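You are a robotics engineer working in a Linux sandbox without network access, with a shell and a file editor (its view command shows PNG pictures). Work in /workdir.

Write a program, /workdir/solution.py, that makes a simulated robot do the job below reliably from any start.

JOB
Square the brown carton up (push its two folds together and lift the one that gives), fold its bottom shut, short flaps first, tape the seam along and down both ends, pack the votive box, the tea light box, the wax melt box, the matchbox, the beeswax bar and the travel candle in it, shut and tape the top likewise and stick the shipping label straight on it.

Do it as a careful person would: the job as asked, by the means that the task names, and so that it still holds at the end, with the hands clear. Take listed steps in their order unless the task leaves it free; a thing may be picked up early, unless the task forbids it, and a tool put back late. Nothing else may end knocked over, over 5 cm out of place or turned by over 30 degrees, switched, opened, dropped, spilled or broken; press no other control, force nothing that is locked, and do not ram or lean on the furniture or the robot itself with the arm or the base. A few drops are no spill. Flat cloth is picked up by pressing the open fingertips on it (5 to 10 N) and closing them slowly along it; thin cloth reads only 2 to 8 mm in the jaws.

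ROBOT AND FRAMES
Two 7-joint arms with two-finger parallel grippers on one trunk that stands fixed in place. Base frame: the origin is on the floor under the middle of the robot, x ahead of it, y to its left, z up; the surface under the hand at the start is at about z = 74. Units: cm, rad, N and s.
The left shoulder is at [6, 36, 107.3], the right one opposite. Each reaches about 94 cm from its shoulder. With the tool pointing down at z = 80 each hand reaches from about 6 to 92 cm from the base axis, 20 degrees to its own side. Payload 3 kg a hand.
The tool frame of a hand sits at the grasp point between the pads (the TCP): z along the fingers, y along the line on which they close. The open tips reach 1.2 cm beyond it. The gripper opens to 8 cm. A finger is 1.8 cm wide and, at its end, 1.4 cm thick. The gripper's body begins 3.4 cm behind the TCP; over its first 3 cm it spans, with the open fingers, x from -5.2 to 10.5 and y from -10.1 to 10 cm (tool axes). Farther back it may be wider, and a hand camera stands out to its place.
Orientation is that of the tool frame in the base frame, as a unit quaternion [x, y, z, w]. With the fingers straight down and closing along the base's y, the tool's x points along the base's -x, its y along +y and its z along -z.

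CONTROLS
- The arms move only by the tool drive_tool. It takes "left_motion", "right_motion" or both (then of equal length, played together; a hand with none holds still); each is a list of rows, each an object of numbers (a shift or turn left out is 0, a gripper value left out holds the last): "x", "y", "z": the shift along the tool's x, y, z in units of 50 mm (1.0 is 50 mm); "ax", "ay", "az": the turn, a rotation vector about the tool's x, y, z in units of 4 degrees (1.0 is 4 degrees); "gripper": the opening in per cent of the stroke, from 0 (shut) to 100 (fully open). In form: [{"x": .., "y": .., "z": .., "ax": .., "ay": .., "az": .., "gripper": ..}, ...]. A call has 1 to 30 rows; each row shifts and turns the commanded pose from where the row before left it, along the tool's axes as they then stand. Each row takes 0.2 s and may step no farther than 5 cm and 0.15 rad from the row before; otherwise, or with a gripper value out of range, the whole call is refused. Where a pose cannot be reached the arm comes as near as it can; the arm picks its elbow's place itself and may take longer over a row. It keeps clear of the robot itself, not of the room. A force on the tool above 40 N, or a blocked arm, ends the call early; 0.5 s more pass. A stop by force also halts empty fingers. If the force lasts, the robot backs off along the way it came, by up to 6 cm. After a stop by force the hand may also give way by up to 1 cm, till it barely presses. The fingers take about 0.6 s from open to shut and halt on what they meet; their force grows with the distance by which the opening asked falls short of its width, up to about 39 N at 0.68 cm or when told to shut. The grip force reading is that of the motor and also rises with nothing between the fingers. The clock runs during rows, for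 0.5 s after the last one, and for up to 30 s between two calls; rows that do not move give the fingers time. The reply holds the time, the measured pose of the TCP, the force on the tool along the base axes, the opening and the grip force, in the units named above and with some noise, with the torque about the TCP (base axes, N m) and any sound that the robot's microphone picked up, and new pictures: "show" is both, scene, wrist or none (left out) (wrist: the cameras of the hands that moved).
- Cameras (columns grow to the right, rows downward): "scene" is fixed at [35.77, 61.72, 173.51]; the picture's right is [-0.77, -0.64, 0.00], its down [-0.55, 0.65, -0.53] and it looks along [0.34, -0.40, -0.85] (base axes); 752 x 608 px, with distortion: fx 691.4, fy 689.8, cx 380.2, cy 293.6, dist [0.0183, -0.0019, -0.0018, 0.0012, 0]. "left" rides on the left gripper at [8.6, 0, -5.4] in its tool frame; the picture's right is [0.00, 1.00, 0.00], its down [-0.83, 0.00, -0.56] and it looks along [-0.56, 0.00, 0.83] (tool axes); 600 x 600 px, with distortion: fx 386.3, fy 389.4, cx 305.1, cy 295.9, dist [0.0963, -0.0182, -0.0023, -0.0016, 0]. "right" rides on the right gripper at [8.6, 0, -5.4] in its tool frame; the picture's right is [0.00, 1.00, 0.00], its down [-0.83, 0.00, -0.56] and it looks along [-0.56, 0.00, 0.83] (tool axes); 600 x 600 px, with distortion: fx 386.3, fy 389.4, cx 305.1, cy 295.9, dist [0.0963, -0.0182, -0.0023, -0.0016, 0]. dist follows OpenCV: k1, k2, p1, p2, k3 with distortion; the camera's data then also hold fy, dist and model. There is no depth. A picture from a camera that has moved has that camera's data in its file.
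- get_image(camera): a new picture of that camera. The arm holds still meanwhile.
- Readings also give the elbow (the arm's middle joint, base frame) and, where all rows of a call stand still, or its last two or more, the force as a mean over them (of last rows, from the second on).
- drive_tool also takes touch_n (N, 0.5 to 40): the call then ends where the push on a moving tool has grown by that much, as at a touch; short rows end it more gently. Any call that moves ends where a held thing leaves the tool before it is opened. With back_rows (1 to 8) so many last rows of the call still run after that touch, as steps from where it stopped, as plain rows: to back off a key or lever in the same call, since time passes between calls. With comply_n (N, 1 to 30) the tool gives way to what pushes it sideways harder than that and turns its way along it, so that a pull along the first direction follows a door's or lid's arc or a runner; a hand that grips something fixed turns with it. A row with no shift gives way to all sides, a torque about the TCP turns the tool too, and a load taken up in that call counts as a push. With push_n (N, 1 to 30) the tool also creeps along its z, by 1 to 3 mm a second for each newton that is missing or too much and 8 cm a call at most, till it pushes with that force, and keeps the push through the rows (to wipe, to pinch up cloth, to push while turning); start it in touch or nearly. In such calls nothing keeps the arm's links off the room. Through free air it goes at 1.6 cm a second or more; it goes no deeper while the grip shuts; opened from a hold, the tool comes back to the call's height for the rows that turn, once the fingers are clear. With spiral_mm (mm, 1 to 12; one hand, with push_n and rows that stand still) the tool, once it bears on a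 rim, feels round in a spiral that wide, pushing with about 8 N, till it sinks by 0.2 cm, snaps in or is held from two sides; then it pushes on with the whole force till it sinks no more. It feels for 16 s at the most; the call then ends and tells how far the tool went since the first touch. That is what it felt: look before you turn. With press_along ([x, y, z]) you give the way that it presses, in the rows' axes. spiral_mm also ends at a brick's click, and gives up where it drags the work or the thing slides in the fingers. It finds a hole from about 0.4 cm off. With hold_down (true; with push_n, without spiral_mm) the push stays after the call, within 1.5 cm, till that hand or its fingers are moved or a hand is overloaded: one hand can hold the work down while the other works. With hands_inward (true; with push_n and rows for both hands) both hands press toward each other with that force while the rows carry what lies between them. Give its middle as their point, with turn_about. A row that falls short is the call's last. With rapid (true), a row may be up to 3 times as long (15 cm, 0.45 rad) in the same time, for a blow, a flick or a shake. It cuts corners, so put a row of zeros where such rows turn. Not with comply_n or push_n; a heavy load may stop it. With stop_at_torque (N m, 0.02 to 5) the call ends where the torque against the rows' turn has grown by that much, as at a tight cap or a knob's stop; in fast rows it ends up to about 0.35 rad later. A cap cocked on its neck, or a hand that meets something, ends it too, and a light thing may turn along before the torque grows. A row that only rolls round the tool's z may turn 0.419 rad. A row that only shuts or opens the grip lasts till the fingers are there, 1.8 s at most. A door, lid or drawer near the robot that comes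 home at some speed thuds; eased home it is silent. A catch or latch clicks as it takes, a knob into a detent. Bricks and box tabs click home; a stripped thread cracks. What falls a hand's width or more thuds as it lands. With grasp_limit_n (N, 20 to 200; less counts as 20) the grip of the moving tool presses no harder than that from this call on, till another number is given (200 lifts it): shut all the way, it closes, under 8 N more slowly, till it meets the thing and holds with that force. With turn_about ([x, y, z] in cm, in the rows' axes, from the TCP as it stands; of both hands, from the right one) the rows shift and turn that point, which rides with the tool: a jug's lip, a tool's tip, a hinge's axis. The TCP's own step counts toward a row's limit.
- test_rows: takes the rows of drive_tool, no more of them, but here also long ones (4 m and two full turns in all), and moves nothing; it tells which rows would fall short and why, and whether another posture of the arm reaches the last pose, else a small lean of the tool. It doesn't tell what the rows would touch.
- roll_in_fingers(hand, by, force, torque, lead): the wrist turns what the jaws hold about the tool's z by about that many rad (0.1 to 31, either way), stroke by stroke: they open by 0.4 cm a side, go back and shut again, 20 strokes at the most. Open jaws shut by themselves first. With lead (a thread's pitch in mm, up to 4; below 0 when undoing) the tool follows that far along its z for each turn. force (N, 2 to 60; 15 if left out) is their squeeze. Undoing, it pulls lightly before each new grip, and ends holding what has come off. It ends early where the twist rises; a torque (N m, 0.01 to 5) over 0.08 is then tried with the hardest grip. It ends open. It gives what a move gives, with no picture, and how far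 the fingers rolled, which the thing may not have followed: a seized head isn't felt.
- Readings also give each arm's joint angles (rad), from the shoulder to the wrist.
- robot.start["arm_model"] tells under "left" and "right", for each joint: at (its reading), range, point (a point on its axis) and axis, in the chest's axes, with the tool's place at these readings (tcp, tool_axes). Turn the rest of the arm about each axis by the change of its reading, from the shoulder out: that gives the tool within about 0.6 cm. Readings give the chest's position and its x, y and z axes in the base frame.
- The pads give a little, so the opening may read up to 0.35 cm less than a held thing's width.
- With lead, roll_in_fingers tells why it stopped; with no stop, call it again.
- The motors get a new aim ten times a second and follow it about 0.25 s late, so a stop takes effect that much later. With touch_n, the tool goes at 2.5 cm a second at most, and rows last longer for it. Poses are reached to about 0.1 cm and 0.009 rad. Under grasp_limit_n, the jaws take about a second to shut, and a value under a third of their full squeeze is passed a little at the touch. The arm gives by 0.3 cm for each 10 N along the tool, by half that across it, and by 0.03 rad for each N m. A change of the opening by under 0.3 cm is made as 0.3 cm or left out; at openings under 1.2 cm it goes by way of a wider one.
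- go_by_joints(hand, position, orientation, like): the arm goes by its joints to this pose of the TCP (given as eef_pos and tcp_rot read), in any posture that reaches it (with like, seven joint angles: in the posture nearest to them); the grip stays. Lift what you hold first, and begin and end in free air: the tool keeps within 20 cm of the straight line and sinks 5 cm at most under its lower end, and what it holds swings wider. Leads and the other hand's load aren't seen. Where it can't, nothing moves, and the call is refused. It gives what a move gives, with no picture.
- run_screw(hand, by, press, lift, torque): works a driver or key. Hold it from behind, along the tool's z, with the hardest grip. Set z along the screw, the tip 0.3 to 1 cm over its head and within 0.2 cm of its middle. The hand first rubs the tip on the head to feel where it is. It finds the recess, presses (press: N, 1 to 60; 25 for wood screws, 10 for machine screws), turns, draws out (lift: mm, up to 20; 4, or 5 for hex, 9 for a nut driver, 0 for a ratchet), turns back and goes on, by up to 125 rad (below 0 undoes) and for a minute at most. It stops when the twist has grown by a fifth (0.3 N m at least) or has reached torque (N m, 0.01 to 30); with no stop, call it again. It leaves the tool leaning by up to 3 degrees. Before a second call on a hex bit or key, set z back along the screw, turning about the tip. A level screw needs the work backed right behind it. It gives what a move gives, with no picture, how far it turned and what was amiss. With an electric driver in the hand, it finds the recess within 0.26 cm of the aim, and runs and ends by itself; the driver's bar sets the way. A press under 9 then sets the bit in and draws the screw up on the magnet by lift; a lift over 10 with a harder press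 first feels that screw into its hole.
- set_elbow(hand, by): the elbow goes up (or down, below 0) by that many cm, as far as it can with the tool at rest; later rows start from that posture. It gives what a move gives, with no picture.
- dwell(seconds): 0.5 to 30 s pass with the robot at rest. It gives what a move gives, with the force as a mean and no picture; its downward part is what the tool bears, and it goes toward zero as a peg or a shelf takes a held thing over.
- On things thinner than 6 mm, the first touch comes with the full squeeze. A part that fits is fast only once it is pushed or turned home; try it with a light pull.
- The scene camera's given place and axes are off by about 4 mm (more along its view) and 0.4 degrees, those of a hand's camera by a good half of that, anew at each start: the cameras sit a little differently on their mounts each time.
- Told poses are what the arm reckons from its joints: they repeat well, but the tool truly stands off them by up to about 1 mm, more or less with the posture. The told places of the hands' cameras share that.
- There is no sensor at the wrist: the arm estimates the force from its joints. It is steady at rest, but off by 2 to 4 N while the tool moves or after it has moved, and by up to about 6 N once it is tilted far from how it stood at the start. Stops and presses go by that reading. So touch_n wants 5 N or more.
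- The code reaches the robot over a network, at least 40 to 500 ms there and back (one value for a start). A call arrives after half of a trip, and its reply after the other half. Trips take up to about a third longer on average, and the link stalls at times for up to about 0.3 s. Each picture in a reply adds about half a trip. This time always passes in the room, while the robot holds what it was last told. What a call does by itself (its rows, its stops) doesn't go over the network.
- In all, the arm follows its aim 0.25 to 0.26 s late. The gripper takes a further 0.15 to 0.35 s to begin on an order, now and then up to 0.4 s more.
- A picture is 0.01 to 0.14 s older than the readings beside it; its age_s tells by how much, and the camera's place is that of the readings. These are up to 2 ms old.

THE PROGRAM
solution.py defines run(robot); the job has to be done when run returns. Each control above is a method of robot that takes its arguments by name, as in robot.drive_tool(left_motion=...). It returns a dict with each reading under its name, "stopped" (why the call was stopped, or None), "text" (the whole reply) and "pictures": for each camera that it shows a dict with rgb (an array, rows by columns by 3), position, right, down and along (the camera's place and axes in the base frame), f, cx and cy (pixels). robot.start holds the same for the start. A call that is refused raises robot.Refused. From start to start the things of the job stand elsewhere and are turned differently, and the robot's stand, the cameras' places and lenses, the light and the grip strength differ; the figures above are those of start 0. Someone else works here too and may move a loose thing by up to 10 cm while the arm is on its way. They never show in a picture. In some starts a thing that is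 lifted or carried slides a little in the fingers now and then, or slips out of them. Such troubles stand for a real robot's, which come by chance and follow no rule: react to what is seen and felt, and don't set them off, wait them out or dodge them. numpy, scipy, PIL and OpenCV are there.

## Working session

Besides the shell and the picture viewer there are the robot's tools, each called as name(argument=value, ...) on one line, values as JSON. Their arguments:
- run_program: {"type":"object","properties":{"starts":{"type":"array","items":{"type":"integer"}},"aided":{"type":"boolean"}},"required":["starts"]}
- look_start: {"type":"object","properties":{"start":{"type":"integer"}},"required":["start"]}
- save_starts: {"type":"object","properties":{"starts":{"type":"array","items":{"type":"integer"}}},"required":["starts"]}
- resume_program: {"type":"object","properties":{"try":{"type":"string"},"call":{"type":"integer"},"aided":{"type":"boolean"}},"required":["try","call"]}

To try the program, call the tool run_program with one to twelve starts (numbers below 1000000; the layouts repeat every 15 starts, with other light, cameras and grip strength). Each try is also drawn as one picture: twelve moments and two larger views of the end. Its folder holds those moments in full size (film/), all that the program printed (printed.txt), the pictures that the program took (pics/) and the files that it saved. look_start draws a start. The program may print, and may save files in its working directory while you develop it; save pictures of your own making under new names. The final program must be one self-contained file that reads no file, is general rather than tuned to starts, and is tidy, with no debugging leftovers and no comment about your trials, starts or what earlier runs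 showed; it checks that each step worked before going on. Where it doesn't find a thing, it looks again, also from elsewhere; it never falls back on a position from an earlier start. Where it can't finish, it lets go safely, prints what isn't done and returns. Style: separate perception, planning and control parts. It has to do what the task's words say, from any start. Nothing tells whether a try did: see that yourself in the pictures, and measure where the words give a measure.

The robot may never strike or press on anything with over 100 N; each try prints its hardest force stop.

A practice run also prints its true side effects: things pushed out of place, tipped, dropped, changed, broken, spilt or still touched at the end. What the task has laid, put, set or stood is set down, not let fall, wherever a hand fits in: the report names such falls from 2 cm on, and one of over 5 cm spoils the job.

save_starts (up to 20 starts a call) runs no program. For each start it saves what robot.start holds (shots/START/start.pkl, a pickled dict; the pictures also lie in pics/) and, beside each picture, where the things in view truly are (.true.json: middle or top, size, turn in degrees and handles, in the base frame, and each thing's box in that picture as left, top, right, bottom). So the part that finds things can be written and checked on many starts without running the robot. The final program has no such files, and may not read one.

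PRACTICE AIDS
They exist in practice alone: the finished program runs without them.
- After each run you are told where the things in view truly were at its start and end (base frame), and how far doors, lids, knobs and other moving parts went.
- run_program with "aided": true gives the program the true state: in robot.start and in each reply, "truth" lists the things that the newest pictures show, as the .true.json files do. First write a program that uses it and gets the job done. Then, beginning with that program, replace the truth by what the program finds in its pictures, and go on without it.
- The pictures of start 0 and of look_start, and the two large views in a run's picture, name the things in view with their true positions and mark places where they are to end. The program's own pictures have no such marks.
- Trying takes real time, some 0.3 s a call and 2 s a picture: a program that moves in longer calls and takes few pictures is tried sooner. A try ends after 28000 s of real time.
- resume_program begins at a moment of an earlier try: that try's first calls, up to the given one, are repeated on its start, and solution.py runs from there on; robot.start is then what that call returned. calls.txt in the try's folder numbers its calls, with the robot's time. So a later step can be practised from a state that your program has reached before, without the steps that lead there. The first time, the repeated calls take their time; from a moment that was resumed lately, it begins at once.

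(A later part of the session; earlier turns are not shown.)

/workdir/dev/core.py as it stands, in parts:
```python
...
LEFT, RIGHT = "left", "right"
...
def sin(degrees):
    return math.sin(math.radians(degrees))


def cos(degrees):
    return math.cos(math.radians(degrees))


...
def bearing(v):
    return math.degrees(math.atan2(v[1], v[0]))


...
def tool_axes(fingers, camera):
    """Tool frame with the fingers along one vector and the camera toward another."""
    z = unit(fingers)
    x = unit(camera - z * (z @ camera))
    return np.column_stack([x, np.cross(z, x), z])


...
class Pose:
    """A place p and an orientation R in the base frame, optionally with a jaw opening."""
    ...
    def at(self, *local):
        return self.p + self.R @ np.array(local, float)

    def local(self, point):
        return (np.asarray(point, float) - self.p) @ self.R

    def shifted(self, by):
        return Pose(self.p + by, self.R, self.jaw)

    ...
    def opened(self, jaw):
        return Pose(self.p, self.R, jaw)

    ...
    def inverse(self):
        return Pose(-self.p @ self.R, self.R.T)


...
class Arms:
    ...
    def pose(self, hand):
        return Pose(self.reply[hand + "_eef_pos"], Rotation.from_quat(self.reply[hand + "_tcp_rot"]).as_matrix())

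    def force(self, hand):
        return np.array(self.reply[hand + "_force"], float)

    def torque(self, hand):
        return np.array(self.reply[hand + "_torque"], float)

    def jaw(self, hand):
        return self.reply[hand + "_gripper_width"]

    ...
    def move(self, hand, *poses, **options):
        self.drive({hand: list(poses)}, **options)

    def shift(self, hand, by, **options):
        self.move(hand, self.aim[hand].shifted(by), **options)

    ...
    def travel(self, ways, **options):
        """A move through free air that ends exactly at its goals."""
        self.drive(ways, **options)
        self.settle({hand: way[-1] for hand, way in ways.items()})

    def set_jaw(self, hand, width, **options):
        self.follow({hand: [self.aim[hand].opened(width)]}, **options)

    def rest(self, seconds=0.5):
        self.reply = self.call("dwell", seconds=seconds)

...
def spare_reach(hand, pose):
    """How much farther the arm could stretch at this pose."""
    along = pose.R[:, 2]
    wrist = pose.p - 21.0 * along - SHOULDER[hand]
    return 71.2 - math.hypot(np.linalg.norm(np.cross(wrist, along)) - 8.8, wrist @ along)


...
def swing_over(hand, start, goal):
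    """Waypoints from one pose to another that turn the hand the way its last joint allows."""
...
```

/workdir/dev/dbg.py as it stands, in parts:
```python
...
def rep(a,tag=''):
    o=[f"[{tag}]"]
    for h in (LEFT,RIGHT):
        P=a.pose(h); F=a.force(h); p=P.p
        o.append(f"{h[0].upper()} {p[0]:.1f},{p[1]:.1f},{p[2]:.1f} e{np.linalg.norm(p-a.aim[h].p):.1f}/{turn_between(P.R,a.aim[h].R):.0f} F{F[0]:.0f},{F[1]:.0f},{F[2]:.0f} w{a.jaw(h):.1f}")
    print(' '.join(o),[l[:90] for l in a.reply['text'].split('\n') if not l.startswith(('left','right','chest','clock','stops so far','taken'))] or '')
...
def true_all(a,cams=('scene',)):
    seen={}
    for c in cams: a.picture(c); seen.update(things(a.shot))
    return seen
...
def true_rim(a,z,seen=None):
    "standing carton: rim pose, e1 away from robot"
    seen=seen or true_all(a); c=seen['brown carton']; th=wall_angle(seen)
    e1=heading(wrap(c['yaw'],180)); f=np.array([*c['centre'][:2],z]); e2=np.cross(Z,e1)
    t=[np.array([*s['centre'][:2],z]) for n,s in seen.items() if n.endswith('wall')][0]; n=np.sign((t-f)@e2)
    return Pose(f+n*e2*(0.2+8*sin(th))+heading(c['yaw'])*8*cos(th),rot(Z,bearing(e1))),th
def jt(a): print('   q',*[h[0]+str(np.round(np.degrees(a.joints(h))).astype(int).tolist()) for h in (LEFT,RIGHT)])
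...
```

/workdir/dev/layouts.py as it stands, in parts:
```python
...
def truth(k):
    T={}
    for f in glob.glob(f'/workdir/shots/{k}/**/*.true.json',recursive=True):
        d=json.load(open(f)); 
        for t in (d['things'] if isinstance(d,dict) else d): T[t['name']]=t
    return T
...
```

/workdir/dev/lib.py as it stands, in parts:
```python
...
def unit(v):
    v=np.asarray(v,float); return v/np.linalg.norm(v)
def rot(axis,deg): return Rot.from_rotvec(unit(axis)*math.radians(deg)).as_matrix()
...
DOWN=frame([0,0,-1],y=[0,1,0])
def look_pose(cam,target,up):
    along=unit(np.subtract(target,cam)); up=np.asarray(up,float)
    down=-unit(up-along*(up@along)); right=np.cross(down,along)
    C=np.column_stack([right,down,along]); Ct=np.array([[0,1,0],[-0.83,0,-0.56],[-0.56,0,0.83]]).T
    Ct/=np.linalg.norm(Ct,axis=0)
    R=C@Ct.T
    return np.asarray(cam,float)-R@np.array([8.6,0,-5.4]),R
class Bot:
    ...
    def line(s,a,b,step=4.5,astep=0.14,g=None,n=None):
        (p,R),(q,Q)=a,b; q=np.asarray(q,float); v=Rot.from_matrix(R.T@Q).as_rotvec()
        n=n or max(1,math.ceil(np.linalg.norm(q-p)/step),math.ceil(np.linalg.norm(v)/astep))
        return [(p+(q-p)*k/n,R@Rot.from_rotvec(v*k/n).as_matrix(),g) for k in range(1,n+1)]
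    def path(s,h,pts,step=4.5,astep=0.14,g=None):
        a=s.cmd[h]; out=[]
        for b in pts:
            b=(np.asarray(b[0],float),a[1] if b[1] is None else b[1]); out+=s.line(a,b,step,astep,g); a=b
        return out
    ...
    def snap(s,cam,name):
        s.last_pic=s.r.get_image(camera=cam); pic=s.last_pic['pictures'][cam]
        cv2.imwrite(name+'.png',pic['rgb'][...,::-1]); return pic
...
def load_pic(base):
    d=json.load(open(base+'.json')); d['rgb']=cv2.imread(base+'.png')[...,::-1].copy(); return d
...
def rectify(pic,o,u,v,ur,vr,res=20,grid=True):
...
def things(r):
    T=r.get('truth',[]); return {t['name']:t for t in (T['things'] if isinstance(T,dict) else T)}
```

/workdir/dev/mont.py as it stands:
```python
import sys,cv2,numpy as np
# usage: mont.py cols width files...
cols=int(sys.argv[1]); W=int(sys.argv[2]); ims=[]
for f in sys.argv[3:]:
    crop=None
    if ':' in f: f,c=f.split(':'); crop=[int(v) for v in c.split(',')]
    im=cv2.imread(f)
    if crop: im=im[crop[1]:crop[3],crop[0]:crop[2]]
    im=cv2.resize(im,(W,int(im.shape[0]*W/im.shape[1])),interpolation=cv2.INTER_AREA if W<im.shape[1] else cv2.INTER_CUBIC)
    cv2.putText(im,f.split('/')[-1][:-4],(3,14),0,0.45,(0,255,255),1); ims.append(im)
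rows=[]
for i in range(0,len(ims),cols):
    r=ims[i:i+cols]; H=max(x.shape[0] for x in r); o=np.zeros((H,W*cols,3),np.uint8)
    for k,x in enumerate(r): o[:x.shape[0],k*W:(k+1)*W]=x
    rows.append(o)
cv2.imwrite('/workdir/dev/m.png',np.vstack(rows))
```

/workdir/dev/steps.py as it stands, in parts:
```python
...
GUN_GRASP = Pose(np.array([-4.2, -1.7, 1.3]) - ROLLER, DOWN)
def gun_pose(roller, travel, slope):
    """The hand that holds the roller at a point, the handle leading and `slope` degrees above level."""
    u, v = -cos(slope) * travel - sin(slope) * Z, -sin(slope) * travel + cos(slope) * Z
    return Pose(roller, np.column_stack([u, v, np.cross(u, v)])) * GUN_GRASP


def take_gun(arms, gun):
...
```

View /workdir/dev/m.png

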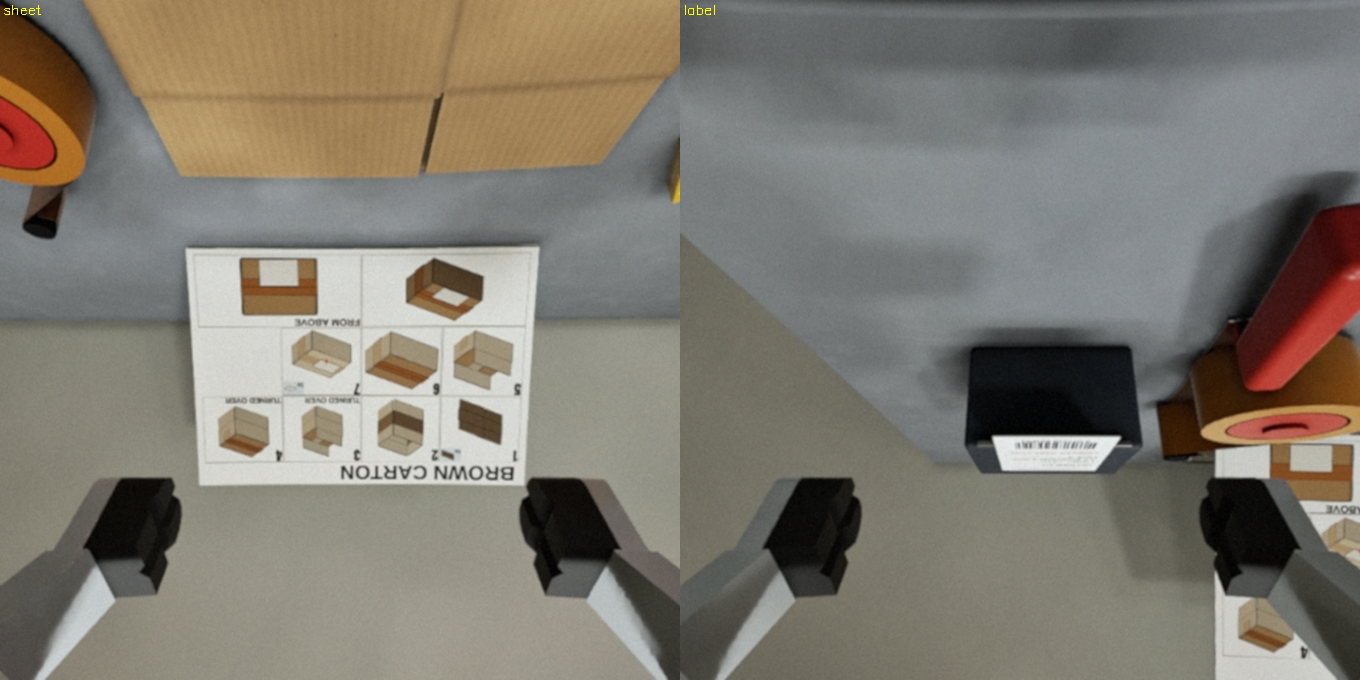

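```bash
cd /workdir; python - <<'E'
import cv2,numpy as np
a=cv2.imread('runs/002_start1/sheet.png')[215:425,165:475][::-1,::-1]
b=cv2.imread('runs/051_start1/all.png')[400:600,130:460][::-1,::-1]
a=cv2.resize(a,None,fx=3,fy=3,interpolation=cv2.INTER_CUBIC)
cv2.imwrite('dev/m.png',a[180:])
E
```

```text
(no output)
```

View /workdir/dev/m.png

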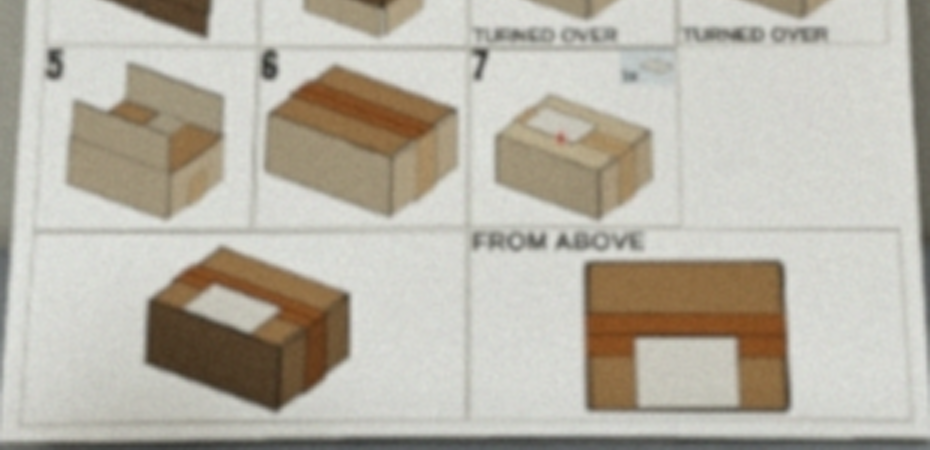

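```bash
cd /workdir/dev; python - <<'E'
from layouts import *
for k in range(15):
    T=truth(k); f=lambda n:(f"{T[n]['centre'][0]:.0f},{T[n]['centre'][1]:.0f}/{T[n]['yaw']:.0f}" if n in T else '-')
    l=[n for n in T if 'leaf' in n]
    g=sorted((T[n]['centre'][1],T[n]['centre'][0]) for n in T if n.split()[0] in('votive','tea','wax','matchbox','beeswax','travel'))
    print(k,'C',f('brown carton'),'gun',f('red tape gun'),'lab',f('shipping label'),'leaf',f(l[0]) if l else '',T[l[0]].get('size') if l else '',T[l[0]]['centre'][2] if l else '','goods',[(round(x),round(y)) for y,x in g[:2]])
E
python layouts.py
```

```text
0 C 66,15/-67 gun 80,-20/-4 lab 85,-37/-86 leaf    goods [(85, 29), (60, 33)]
1 C 73,18/-90 gun 74,-19/10 lab 78,-34/-90 leaf    goods [(67, 34), (86, 37)]
2 C 68,17/-76 gun 74,-17/14 lab 77,-36/-87 leaf    goods [(84, 34), (73, 36)]
3 C 71,9/-81 gun 81,-26/10 lab 72,-45/-94 leaf    goods [(89, 19), (79, 30)]
4 C 72,8/-97 gun 74,-29/-1 lab 80,-47/-97 leaf    goods [(92, 23), (81, 24)]
5 C 73,18/-90 gun 74,-19/10 lab 78,-34/-90 leaf    goods [(91, 19), (77, 34)]
6 C 63,25/-86 gun 72,-8/12 lab 91,-25/-96 leaf    goods [(90, 32), (81, 41)]
7 C 68,6/-83 gun 73,-30/4 lab 77,-46/-115 leaf    goods [(86, 18), (68, 24)]
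8 C 71,9/-88 gun - lab 77,-46/-79 leaf    goods [(90, 13), (84, 28)]
9 C 72,10/-88 gun - lab 78,-44/-90 leaf    goods [(91, 17), (58, 27)]
10 C 73,18/-90 gun 74,-19/10 lab 78,-34/-90 leaf    goods [(90, 14), (75, 38)]
11 C 73,13/-90 gun 74,-24/10 lab 78,-39/-90 leaf    goods [(85, 32), (64, 35)]
12 C 73,9/-98 gun - lab 78,-44/-90 leaf    goods [(92, 14), (90, 25)]
13 C 64,15/-82 gun - lab 69,-37/-117 leaf    goods [(83, 27), (79, 41)]
14 C 70,6/-95 gun - lab 70,-45/-87 leaf    goods [(93, 16), (73, 24)]
```

View /workdir/dev/m.png

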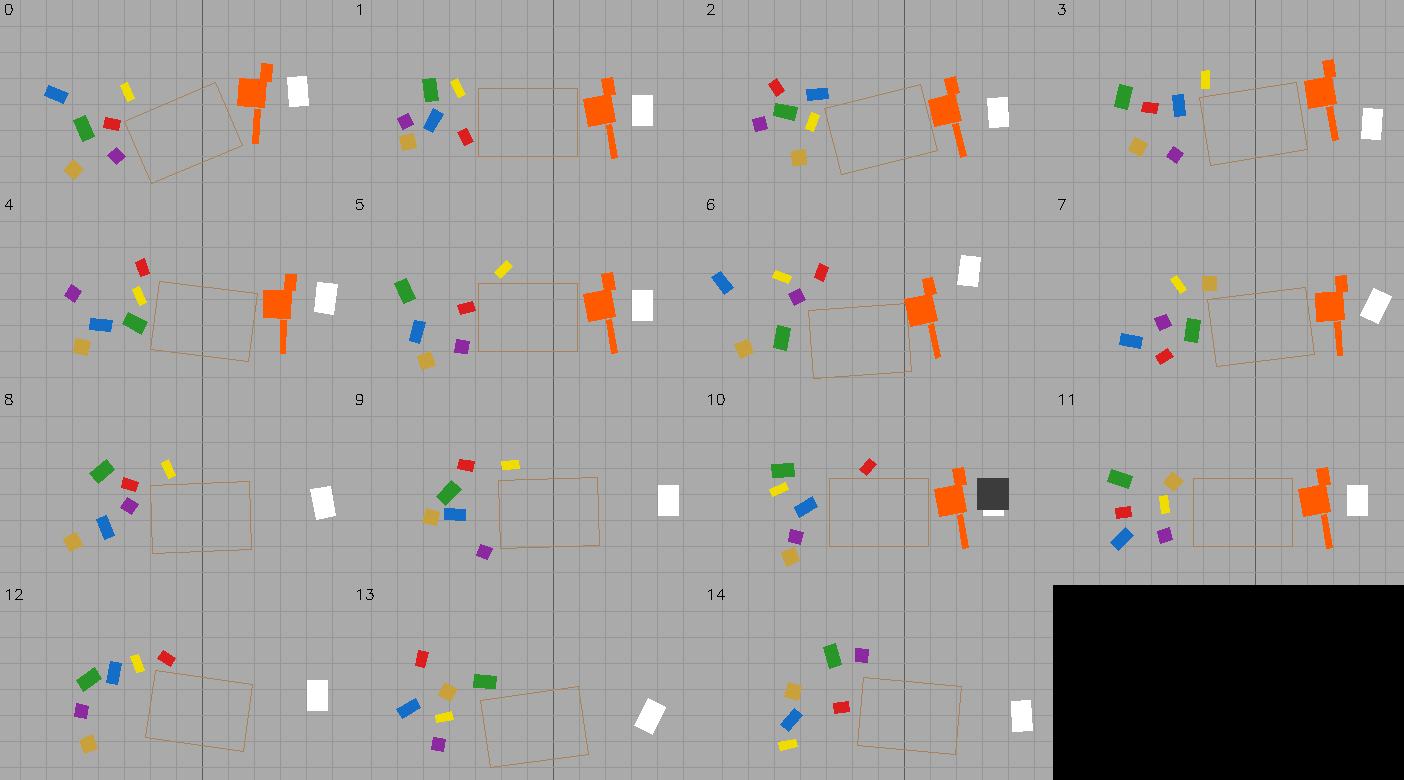

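```bash
cd /workdir/dev; python - <<'E'
from steps import *
for s in (120,135):
  for y in (-2,5,10,17):
    o=[]
    for h in (-10,-15,-20,-25,-30):
        r=[]
        for z in (92.4,84.55):
            top=Pose([63,y,z],rot(Z,h)); e1=top.R[:,0]
            r.append(min(spare_reach(RIGHT,gun_pose(top.at(13.5,0,t),-e1,s)) for t in(-5.2,0)))
        g=gun_pose(top.at(12.5,0,-5.2),-e1,s); w=g.at(0,0,-21)
        o.append(f"h{h}:{r[0]:.1f}/{r[1]:.1f} g{g.p[0]:.0f},{g.p[1]:.0f},{g.p[2]:.0f} w{w[0]:.0f},{w[1]:.0f}")
    print(s,y,' | '.join(o))
E
python - <<'E'
import sys; sys.path.insert(0,'/workdir/dev')
from lib import *
import glob
t=[]
for k in (0,3,6,7,8,12,13,14):
    p=load_pic(f'/workdir/shots/{k}/pics/000_scene'); im=rectify(p,[0,0,74],[0,-1,0],[1,0,0],(-50,50),(45,125),res=3.3,grid=False)
    for x in range(50,125,10): cv2.line(im,(0,int((125-x)*3.3)),(12,int((125-x)*3.3)),(0,255,0)); cv2.putText(im,str(x),(13,int((125-x)*3.3)+4),0,0.35,(0,255,0))
    for y in range(-40,50,20): cv2.putText(im,str(y),(int((50-y)*3.3)-6,260),0,0.35,(0,255,0))
    cv2.putText(im,str(k),(300,14),0,0.5,(0,255,255)); t.append(im)
cv2.imwrite('/workdir/dev/m.png',np.vstack([np.hstack(t[:4]),np.hstack(t[4:])]))
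E
```

```text
120 -2 h-10:0.7/-0.3 g87,-8,94 w83,-28 | h-15:3.0/2.0 g86,-10,94 w81,-30 | h-20:5.4/4.4 g86,-12,94 w79,-31 | h-25:7.8/6.7 g85,-14,94 w76,-33 | h-30:10.2/9.1 g84,-15,94 w73,-34
120 5 h-10:-0.6/-1.5 g87,-1,94 w83,-21 | h-15:1.8/0.9 g86,-3,94 w81,-23 | h-20:4.2/3.2 g86,-5,94 w79,-24 | h-25:6.7/5.6 g85,-7,94 w76,-26 | h-30:9.1/8.1 g84,-8,94 w73,-27
120 10 h-10:-1.9/-2.8 g87,4,94 w83,-16 | h-15:0.6/-0.4 g86,2,94 w81,-18 | h-20:3.0/2.0 g86,0,94 w79,-19 | h-25:5.4/4.4 g85,-2,94 w76,-21 | h-30:7.8/6.8 g84,-3,94 w73,-22
120 17 h-10:-4.2/-5.1 g87,11,94 w83,-9 | h-15:-1.7/-2.7 g86,9,94 w81,-11 | h-20:0.7/-0.2 g86,7,94 w79,-12 | h-25:3.1/2.2 g85,5,94 w76,-14 | h-30:5.5/4.5 g84,4,94 w73,-15
135 -2 h-10:-2.8/-4.0 g90,-8,90 w87,-29 | h-15:-0.4/-1.7 g90,-10,90 w84,-31 | h-20:2.1/0.7 g89,-13,90 w82,-33 | h-25:4.6/3.2 g88,-15,90 w79,-34 | h-30:7.2/5.8 g87,-17,90 w76,-35
135 5 h-10:-3.9/-5.1 g90,-1,90 w87,-22 | h-15:-1.4/-2.7 g90,-3,90 w84,-24 | h-20:1.1/-0.2 g89,-6,90 w82,-26 | h-25:3.7/2.3 g88,-8,90 w79,-27 | h-30:6.3/4.9 g87,-10,90 w76,-28
135 10 h-10:-5.1/-6.3 g90,4,90 w87,-17 | h-15:-2.6/-3.8 g90,2,90 w84,-19 | h-20:-0.0/-1.3 g89,-1,90 w82,-21 | h-25:2.6/1.3 g88,-3,90 w79,-22 | h-30:5.2/3.9 g87,-5,90 w76,-23
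135 17 h-10:-7.3/-8.5 g90,11,90 w87,-10 | h-15:-4.7/-5.9 g90,9,90 w84,-12 | h-20:-2.1/-3.3 g89,6,90 w82,-14 | h-25:0.5/-0.7 g88,4,90 w79,-15 | h-30:3.1/1.8 g87,2,90 w76,-16
```

View /workdir/dev/m.png

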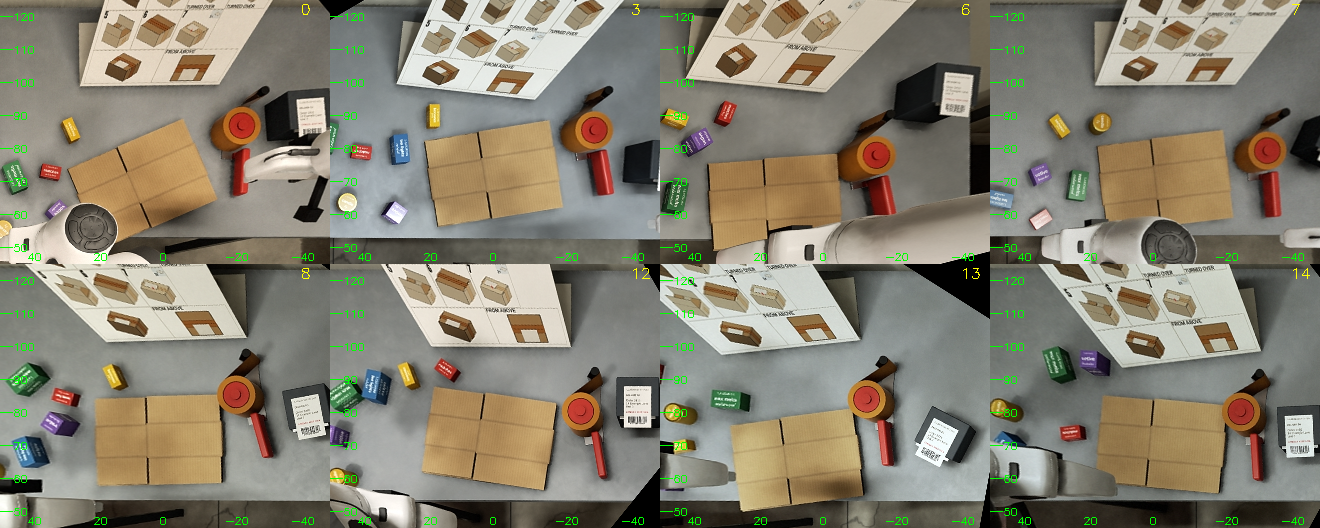

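```bash
cd /workdir; python - <<'E'
import pickle
for k in (0,1,2):
    s=pickle.load(open(f'shots/{k}/start.pkl','rb'))
    if k==0: print([x for x in s if not x.startswith(('left','right'))]); print(s['text'][-300:]); print([[round(v*57.3) for v in r] for r in s['arm_model']['right']['range']])
E
grep -n "get_image" runs/052_start1/calls.txt | tail -12 | tr '\n' ';'
cat > solution.py <<'E'
import sys
sys.path.insert(0,'/workdir/dev')
from steps import *
@guarded
def run(arms):
    top,th=true_rim(arms,84.55); print(top.p,bearing(top.R[:,0]),th); rep(arms)
    g=Pose([73.9,-19.1,76.9],rot(Z,10))
    grasp=take_gun(arms,g); print('finger force',arms.reply['right_finger_force'])
    e1,e2=top.R[:,0],top.R[:,1]; end=11.35; r=1.15
    def gun(along,height,slope,side=0): return gun_pose(top.at(along,side,height),-e1,slope)
    def log(tag):
        T=arms.torque(RIGHT)@top.R; F=arms.force(RIGHT)@top.R; h=arms.sounds; arms.sounds=[]
        print(tag,np.round(top.local((arms.pose(RIGHT)*GUN_GRASP.inverse()).p)[::2],2),'T%.2f'%T[1],np.round(F[::2],1),arms.jaw(RIGHT),*h)
    w=end+r
    for s in (138,110):
        arms.travel({RIGHT:[Pose(gun(w,-5,s).p*[0,0,0]+[70,-15,108],gun(w,-5,s).R)]},step=2.5,turn=5); arms.rest(); log(f'free{s}')
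    arms.travel({RIGHT:[gun(w+2,-5.2,87,-14).shifted(4*Z),gun(w+2,-5.2,87)]},step=2.5,turn=5); log('free')
    for d in (0,0.4,0.6,0.8,1.0,1.2,1.5,1.8,2.2):
        arms.move(RIGHT,gun(w-d,-5.2,87),step=0.4); log(d)
        if d in (0.6,0.8,1.0):
            arms.move(RIGHT,gun(w-d,-1.5,87),step=0.5); log('  up')
            arms.move(RIGHT,gun(w+0.3,-1.5,87),gun(w+0.3,-5.2,87),step=0.7); log('  back')
    arms.move(RIGHT,gun(w-2.2,-1,87),step=0.5); log('up')
    arms.move(RIGHT,gun(w-1,-1,87),step=0.5); log('ease')
    arms.move(RIGHT,gun(w+0.5,-1,87),step=0.5); log('off')
    t=true_all(arms,('scene','right')).get('red tape gun'); print(t and (arms.pose(RIGHT).local(t['centre']).round(2),t))
E
```

```text
['stopped', 'text', 'clock', 'chest position', 'chest axes', 'pictures', 'arm_model']
[0.0, 0.0, 0.0]
right_torque: [0.0, 0.0, 0.0]
right_gripper_width: 8.0
right_finger_force: 0.0
right_joint angles: [0.464, 0.262, 0.087, 1.772, -0.026, 1.11, 0.56]
right_elbow: [20.09, -28.2, 135.72]
chest position: [-0.01, 0.0, 107.28]
chest axes: [[1.0, 0.0, 0.0], [0.0, 1.0, 0.0], [0.0, 0.0, 1.0]]
[[-164, 164], [-99, 99], [-164, 164], [6, 174], [-164, 164], [-33, 179], [-209, 119]]
254:254 565.8 s get_image;257:257 571.9 s get_image;258:258 572.4 s get_image;264:264 583.9 s get_image;266:266 589.8 s get_image;271:271 604.4 s get_image;279:279 622.0 s get_image;280:280 622.6 s get_image;281:281 623.1 s get_image;282:282 623.6 s get_image;325:325 727.9 s get_image;326:326 728.5 s get_image;
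```

resume_program(try="052_start1", call=282, aided=true)

```text
start 1: the program ran to its end; ended at 688 s after 33 calls; force stops 0; side effects: pc carton back top is still touched; pc carton front top is still touched; pc gun is still touched; picture: runs/054_start1/film.png
truly, at the start (base frame, cm): brown carton middle [73.0, 18.0, 74.2], turned -90.0 degrees; votive box middle [73.2, 57.1, 76.1], turned 25.0 degrees; brown carton inside top [68.5, 18.0, 82.3], turned -90.0 degrees; tea light box middle [73.5, 46.4, 75.7], turned -29.0 degrees; wax melt box middle [85.4, 47.4, 75.4], turned -173.0 degrees; matchbox middle [67.3, 34.0, 74.9], turned -155.0 degrees; beeswax bar middle [86.1, 36.8, 75.1], turned -153.0 degrees; travel candle middle [65.2, 56.2, 75.8], turned 12.0 degrees; shipping label middle [77.5, -34.0, 81.5], turned -90.0 degrees; red tape gun middle [73.9, -19.1, 76.9], turned 10.0 degrees; brown carton right bottom flap middle [64.3, -1.0, 74.5], turned to -0.0 degrees (shut 90.0, open 0.0); brown carton right wall middle [73.0, -1.0, 74.5], turned to 2.0 degrees (shut 90.0, open 0.0); brown carton back bottom flap middle [63.9, 2.0, 75.1], turned to 0.0 degrees (shut 90.0, open 0.0); brown carton back wall middle [73.0, 2.0, 75.1], turned to 178.0 degrees (shut 90.0, open 0.0); brown carton right top flap middle [81.7, -1.0, 74.5], turned to -0.0 degrees (shut 90.0, open 0.0); brown carton back top flap middle [82.1, 2.0, 75.1], turned to 0.0 degrees (shut 90.0, open 0.0)
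truly, at the end (base frame, cm): brown carton middle [63.0, 16.4, 79.2], turned -3.0 degrees; votive box middle [62.8, 12.2, 76.4], turned 86.0 degrees; tea light box middle [62.5, 4.8, 76.0], turned -93.0 degrees; wax melt box middle [62.8, 11.4, 79.9], turned -93.0 degrees; matchbox middle [62.4, 4.3, 82.3], turned -93.0 degrees; beeswax bar middle [62.8, 11.7, 82.4], turned -93.0 degrees; travel candle middle [62.3, 4.2, 79.6], turned -18.0 degrees; shipping label middle [77.5, -34.0, 81.5], turned -90.0 degrees; brown carton back top flap middle [62.6, 4.1, 84.3], turned to 90.3 degrees (shut 90.0, open 0.0); brown carton front top flap middle [62.8, 12.3, 84.3], turned to 90.3 degrees (shut 90.0, open 0.0); brown carton left top flap middle [55.6, 8.7, 83.9], turned to 90.0 degrees (shut 90.0, open 0.0); red tape gun middle [79.9, 7.3, 97.7], turned -15.0 degrees; brown carton right top flap middle [69.8, 7.8, 83.9], turned to 90.0 degrees (shut 90.0, open 0.0); brown carton back wall middle [62.3, 0.1, 79.2], turned to 91.0 degrees (shut 90.0, open 0.0); brown carton left wall middle [51.5, 8.8, 79.2], turned to 89.0 degrees (shut 90.0, open 0.0); brown carton left bottom flap middle [55.6, 8.7, 74.5], turned to 89.7 degrees (shut 90.0, open 0.0)
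truly, parts that move: brown carton right bottom flap turns from 90 (shut) to 0 (open) degrees: -0 at the start, -0 to 89.9 on the way, 89.8 at the end; brown carton right wall turns from 90 (shut) to 0 (open) degrees: 2 at the start, 2 to 88.9 on the way, 88.9 at the end; brown carton back bottom flap turns from 90 (shut) to 0 (open) degrees: 0 at the start, 0 to 90 on the way, 90 at the end; brown carton back wall turns from 90 (shut) to 0 (open) degrees: 178 at the start, 91 to 178 on the way, 91 at the end; brown carton right top flap turns from 90 (shut) to 0 (open) degrees: -0 at the start, -0 to 132.3 on the way, 90 at the end; brown carton back top flap turns from 90 (shut) to 0 (open) degrees: 0 at the start, -59 to 90.3 on the way, 90.3 at the end; brown carton front top flap turns from 90 (shut) to 0 (open) degrees: -57.3 at the start, -57.3 to 90.3 on the way, 90.3 at the end; brown carton left top flap turns from 90 (shut) to 0 (open) degrees: -0 at the start, -0 to 122.5 on the way, 90 at the end
[62.72429138  8.20467237 84.55      ] -3.0000000000000004 88.9
[] L 60.3,8.3,86.0 e0.0/0 F1,2,24 w7.9 R 50.1,-17.6,90.0 e0.0/0 F-2,1,2 w1.6 
[at gun] L 60.3,8.3,86.0 e0.0/0 F2,2,24 w7.9 R 70.1,-21.5,78.2 e0.1/0 F-1,-1,1 w6.0 
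finger force 29.0
free138 [-7.55 13.62] T-0.23 [ 0.9 -6.4] 2.19
free110 [-1.06  7.36] T-0.15 [ 0.6 -7. ] 2.19
free [14.53 -5.21] T0.09 [-0.1 -6.9] 2.19
0 [12.55 -5.22] T-0.03 [ 0.2 -7.3] 2.19
0.4 [12.43 -5.13] T-0.36 [ 2.3 -7.2] 2.19
0.6 [12.41 -5.27] T-0.64 [ 3.3 -7.9] 2.19
  up [12.34 -1.6 ] T-0.72 [ 4.2 -7.5] 2.19 rip
  back [12.8  -5.24] T-0.01 [-0.9 -6.6] 2.19 snap
0.8 [12.32 -5.24] T-1.03 [ 4.7 -7.2] 2.19 rip
  up [12.29 -1.58] T-0.81 [ 3.3 -7.1] 2.19 rip
  back [12.75 -5.29] T0.06 [-0.2 -5.6] 2.19 snap
1.0 [12.25 -5.26] T-0.96 [ 4.7 -7.4] 2.2 rip snap rip snap rip
  up [12.09 -1.59] T-0.84 [ 4.1 -8.3] 2.2 rip
  back [12.76 -5.29] T-0.10 [ 0.3 -6.1] 2.19 snap
1.2 [11.98 -5.26] T-0.93 [ 5.  -5.9] 2.22 rip
1.5 [11.69 -5.26] T-0.89 [ 5.6 -5.6] 2.24
1.8 [11.39 -5.22] T-0.91 [ 5.9 -6.3] 2.28
2.2 [11.03 -5.24] T-0.84 [ 5.8 -5.3] 2.32
up [10.89 -1.14] T-0.95 [ 5.9 -8.3] 2.34 snap rip rip
ease [11.65 -1.09] T-0.54 [ 2.8 -6.8] 2.26
off [12.83 -1.04] T-0.01 [-0.4 -7.7] 2.19
(array([-4.46,  1.71,  1.31]), {'name': 'red tape gun', 'centre': [79.9, 7.3, 97.7], 'size': [30.7, 12.5, 5.8], 'yaw': -15.0, 'tilt': 89, 'foot_top_z': [82.0, 113.4], 'handles': [[77.7, 7.6, 106.9]]})
```

```bash
cd /workdir
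cat > solution.py <<'E'
import sys
sys.path.insert(0,'/workdir/dev')
from steps import *
from lib import look_pose
def lab(arms,tag):
    s=true_all(arms,('right','left','scene')); rep(arms,tag); print('   ',arms.sounds,[(n,{k:v for k,v in t.items() if k not in('name','box')}) for n,t in s.items() if 'shipping' in n]); arms.sounds=[]
@guarded
def run(arms):
    a=X; end=np.array([71.8,-34,81.5]); p=40
    R=tool_axes(cos(p)*a-sin(p)*Z,np.cross(a,Z))
    pinch=Pose(end+0.9*a+0.1*Z,R,3)
    arms.travel({RIGHT:swing_over(RIGHT,arms.aim[RIGHT],pinch.shifted(-8*a+14*Z))+[pinch.shifted(-5*a)]}); jt(arms)
    arms.travel({LEFT:swing_over(LEFT,arms.aim[LEFT],Pose([62,10,100],tool_axes(unit([0.1,-1,-0.15]),Z)))})
    lab(arms,'before'); snap(arms,'right','r0'); snap(arms,'left','l0')
    arms.move(RIGHT,pinch,step=1); lab(arms,'at'); snap(arms,'right','r1')
    arms.set_jaw(RIGHT,0); lab(arms,'shut'); snap(arms,'right','r2')
    arms.shift(RIGHT,-3*a+1*Z,step=0.5); lab(arms,'pulled'); snap(arms,'right','r3')
    arms.shift(RIGHT,-6*a+10*Z,step=1); lab(arms,'off'); snap(arms,'right','r4'); snap(arms,'left','l4')
    arms.shift(RIGHT,22*Y,step=2); lab(arms,'over'); snap(arms,'left','l5')
E
```

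```text
(no output)
```

run_program(starts=[1], aided=true)

```text
start 1: the program ran to its end; ended at 38 s after 33 calls; force stops 0; side effects: pc label is still touched; picture: runs/055_start1/film.png
truly, at the start (base frame, cm): brown carton middle [73.0, 18.0, 74.2], turned -90.0 degrees; votive box middle [73.2, 57.1, 76.1], turned 25.0 degrees; brown carton inside top [68.5, 18.0, 82.3], turned -90.0 degrees; tea light box middle [73.5, 46.4, 75.7], turned -29.0 degrees; wax melt box middle [85.4, 47.4, 75.4], turned -173.0 degrees; matchbox middle [67.3, 34.0, 74.9], turned -155.0 degrees; beeswax bar middle [86.1, 36.8, 75.1], turned -153.0 degrees; travel candle middle [65.2, 56.2, 75.8], turned 12.0 degrees; shipping label middle [77.5, -34.0, 81.5], turned -90.0 degrees; red tape gun middle [73.9, -19.1, 76.9], turned 10.0 degrees; brown carton right bottom flap middle [64.3, -1.0, 74.5], turned to -0.0 degrees (shut 90.0, open 0.0); brown carton right wall middle [73.0, -1.0, 74.5], turned to 2.0 degrees (shut 90.0, open 0.0); brown carton back bottom flap middle [63.9, 2.0, 75.1], turned to 0.0 degrees (shut 90.0, open 0.0); brown carton back wall middle [73.0, 2.0, 75.1], turned to 178.0 degrees (shut 90.0, open 0.0); brown carton right top flap middle [81.7, -1.0, 74.5], turned to -0.0 degrees (shut 90.0, open 0.0); brown carton back top flap middle [82.1, 2.0, 75.1], turned to 0.0 degrees (shut 90.0, open 0.0)
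truly, at the end (base frame, cm): votive box middle [73.2, 57.1, 76.1], turned 25.0 degrees; brown carton inside top [68.5, 18.0, 82.3], turned -90.0 degrees; tea light box middle [73.5, 46.4, 75.7], turned -29.0 degrees; wax melt box middle [85.4, 47.4, 75.4], turned -173.0 degrees; matchbox middle [67.3, 34.0, 74.9], turned -155.0 degrees; beeswax bar middle [86.1, 36.8, 75.1], turned -153.0 degrees; shipping label middle [66.9, -12.0, 88.9], turned -90.0 degrees; red tape gun middle [73.9, -19.1, 76.9], turned 10.0 degrees; brown carton right bottom flap middle [64.3, -1.0, 74.5], turned to -0.0 degrees (shut 90.0, open 0.0); brown carton back bottom flap middle [63.9, 2.0, 75.1], turned to 0.0 degrees (shut 90.0, open 0.0); brown carton right wall middle [73.0, -1.0, 74.5], turned to 2.0 degrees (shut 90.0, open 0.0); brown carton back wall middle [73.0, 2.0, 75.1], turned to 178.0 degrees (shut 90.0, open 0.0); brown carton front bottom flap middle [63.9, 18.0, 74.2], turned to 0.0 degrees (shut 90.0, open 0.0); brown carton left bottom flap middle [64.3, 21.0, 74.8], turned to 0.0 degrees (shut 90.0, open 0.0); brown carton right top flap middle [81.7, -1.0, 74.5], turned to -0.0 degrees (shut 90.0, open 0.0); brown carton back top flap middle [82.1, 2.0, 75.1], turned to 0.0 degrees (shut 90.0, open 0.0)
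truly, parts that move: brown carton right bottom flap turns from 90 (shut) to 0 (open) degrees: -0 at the start, -0 to -0 on the way, -0 at the end; brown carton right wall turns from 90 (shut) to 0 (open) degrees: 2 at the start, 2 to 2 on the way, 2 at the end; brown carton back bottom flap turns from 90 (shut) to 0 (open) degrees: 0 at the start, 0 to 0 on the way, 0 at the end; brown carton back wall turns from 90 (shut) to 0 (open) degrees: 178 at the start, 178 to 178 on the way, 178 at the end; brown carton right top flap turns from 90 (shut) to 0 (open) degrees: -0 at the start, -0 to -0 on the way, -0 at the end; brown carton back top flap turns from 90 (shut) to 0 (open) degrees: 0 at the start, 0 to 0 on the way, 0 at the end; brown carton front bottom flap turns from 90 (shut) to 0 (open) degrees: 0 at the start, 0 to 0 on the way, 0 at the end; brown carton left bottom flap turns from 90 (shut) to 0 (open) degrees: 0 at the start, 0 to 0 on the way, 0 at the end
   q l[-11, -18, 2, 138, 1, 60, -10] r[-60, 57, 57, 121, -150, 33, 19]
[before] L 62.0,10.0,100.0 e0.0/0 F-0,3,0 w8.0 R 67.6,-34.0,81.6 e0.0/0 F-2,-1,3 w3.1 
    [] [('shipping label', {'centre': [77.5, -34.0, 81.5], 'size': [7.6, 11.4, 0.0], 'yaw': -90.0, 'tilt': 0, 'foot_top_z': [81.4, 81.6]})]
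[at] L 62.0,10.0,100.0 e0.0/0 F-0,1,-0 w8.0 R 72.7,-33.9,81.6 e0.1/0 F-1,-1,4 w3.1 
    [] [('shipping label', {'centre': [77.5, -34.0, 81.5], 'size': [7.6, 11.4, 0.0], 'yaw': -90.0, 'tilt': 0, 'foot_top_z': [81.4, 81.6]})]
[shut] L 61.9,10.0,100.0 e0.1/0 F0,3,0 w8.0 R 72.7,-34.0,82.6 e1.0/1 F-3,-2,23 w0.7 
    [] [('shipping label', {'centre': [77.6, -34.0, 82.1], 'size': [7.6, 11.4, 0.0], 'yaw': -90.0, 'tilt': 0, 'foot_top_z': [81.5, 82.8]})]
[pulled] L 62.0,10.0,100.0 e0.0/0 F-1,2,-1 w8.0 R 70.0,-34.0,83.0 e0.6/1 F8,1,13 w0.1 
    [] [('shipping label', {'centre': [74.5, -34.0, 82.7], 'size': [7.6, 11.4, 0.0], 'yaw': -90.0, 'tilt': 24, 'foot_top_z': [81.1, 84.2]})]
[off] L 62.0,10.0,100.0 e0.1/0 F-0,3,-0 w8.0 R 63.8,-34.0,92.7 e0.2/0 F-1,0,3 w0.0 
    [] [('shipping label', {'centre': [67.0, -34.0, 88.9], 'size': [7.6, 11.4, 0.0], 'yaw': -90.0, 'tilt': 51, 'foot_top_z': [84.7, 93.2]})]
[over] L 62.0,10.0,100.0 e0.1/0 F-2,3,0 w8.0 R 63.7,-12.0,92.7 e0.1/0 F-2,-1,4 w0.0 
    [] [('shipping label', {'centre': [66.9, -12.0, 88.9], 'size': [7.6, 11.4, 0.0], 'yaw': -90.0, 'tilt': 51, 'foot_top_z': [84.6, 93.2]})]
```

```bash
cd /workdir; d=runs/055_start1; python dev/mont.py 4 340 $d/r0.png $d/r1.png $d/r2.png $d/r3.png $d/r4.png $d/l0.png $d/l4.png $d/l5.png
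```

```text
(no output)
```

View /workdir/dev/m.png

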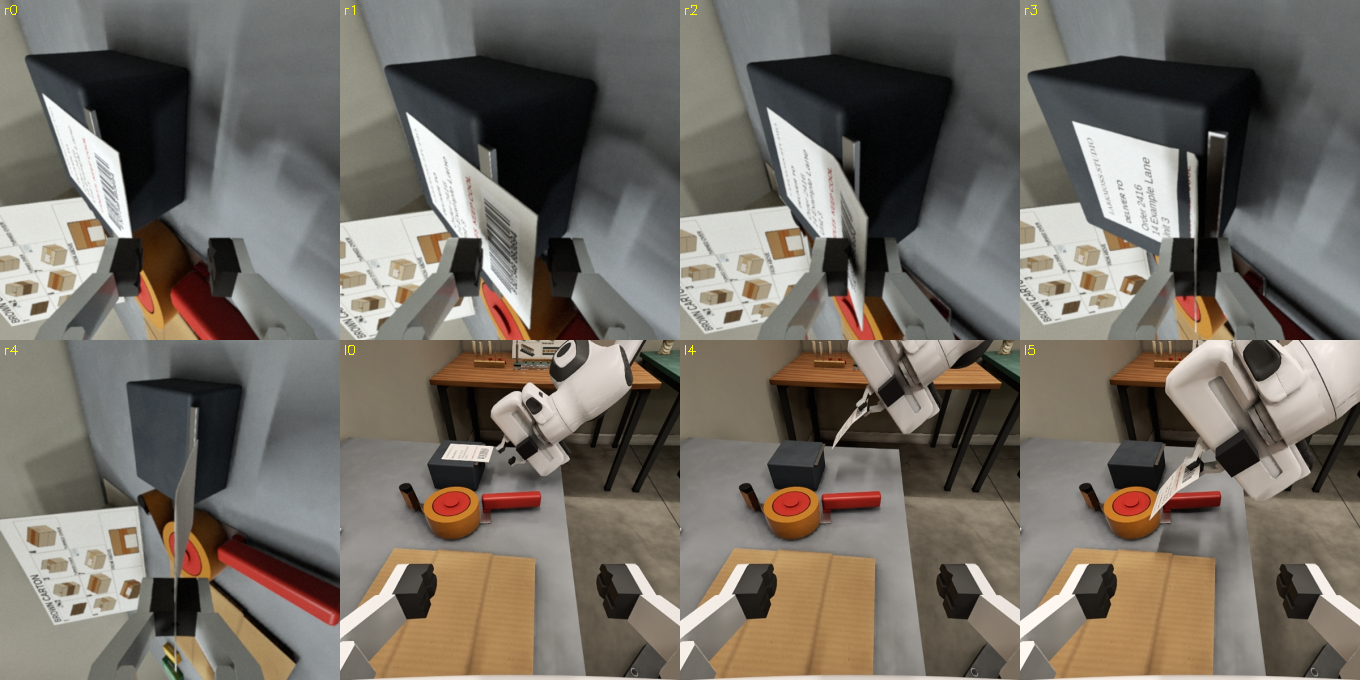

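```bash
cd /workdir; cat > solution.py <<'E'
import sys
sys.path.insert(0,'/workdir/dev')
from steps import *
from lib import look_pose
def lab(arms,tag):
    s=true_all(arms,('right',)); snap(arms,'left',tag); s.update(things(arms.shot)); t=s.get('shipping label')
    print(tag,arms.pose(RIGHT).p.round(1),arms.force(RIGHT).round(0),arms.jaw(RIGHT),arms.sounds,t and (t['centre'],t['yaw'],t['tilt'],t['foot_top_z'])); arms.sounds=[]
@guarded
def run(arms):
    a=X; F=np.array([77,-2,75.3])
    def R(p): return tool_axes(cos(p)*a-sin(p)*Z,np.cross(a,Z))
    def at(chord,length,p): return Pose(F+length*(sin(chord)*Z-cos(chord)*a),R(p))
    p,Q=look_pose([70,20,84],[70,-2,78],Z); 
    arms.travel({LEFT:[Pose([70,20,95],DOWN)]}) if 0 else None
    arms.travel({LEFT:swing_over(LEFT,arms.aim[LEFT],Pose([69,16,83],tool_axes([0,-0.6,-0.8],Y)))})
    arms.travel({RIGHT:[at(60,10.4,50).shifted(4*Z),at(60,10.4,50).shifted(1*Z)]}); lab(arms,'a0')
    arms.move(RIGHT,at(59,10.3,50),step=0.4); lab(arms,'a1')
    arms.move(RIGHT,*[at(c,10.3,50) for c in (54,49,44,40)]); lab(arms,'a2')
    arms.move(RIGHT,*[at(c,l,p) for c,l,p in ((35,10.25,51),(30,10.2,53),(25,10.1,55))]); lab(arms,'a3')
    arms.move(RIGHT,*[at(c,l,p) for c,l,p in ((20,9.95,57),(16,9.8,58),(13.5,9.7,58))]); lab(arms,'a4')
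    arms.move(RIGHT,arms.aim[RIGHT].shifted(0.3*Z).opened(1.3)); arms.rest(); lab(arms,'a5')
    arms.shift(RIGHT,-1.5*arms.aim[RIGHT].R[:,2]-0.3*a,step=0.4); lab(arms,'a6')
    arms.shift(RIGHT,-3*a+1*Z,step=0.5); lab(arms,'a7')
E
```

```text
(no output)
```

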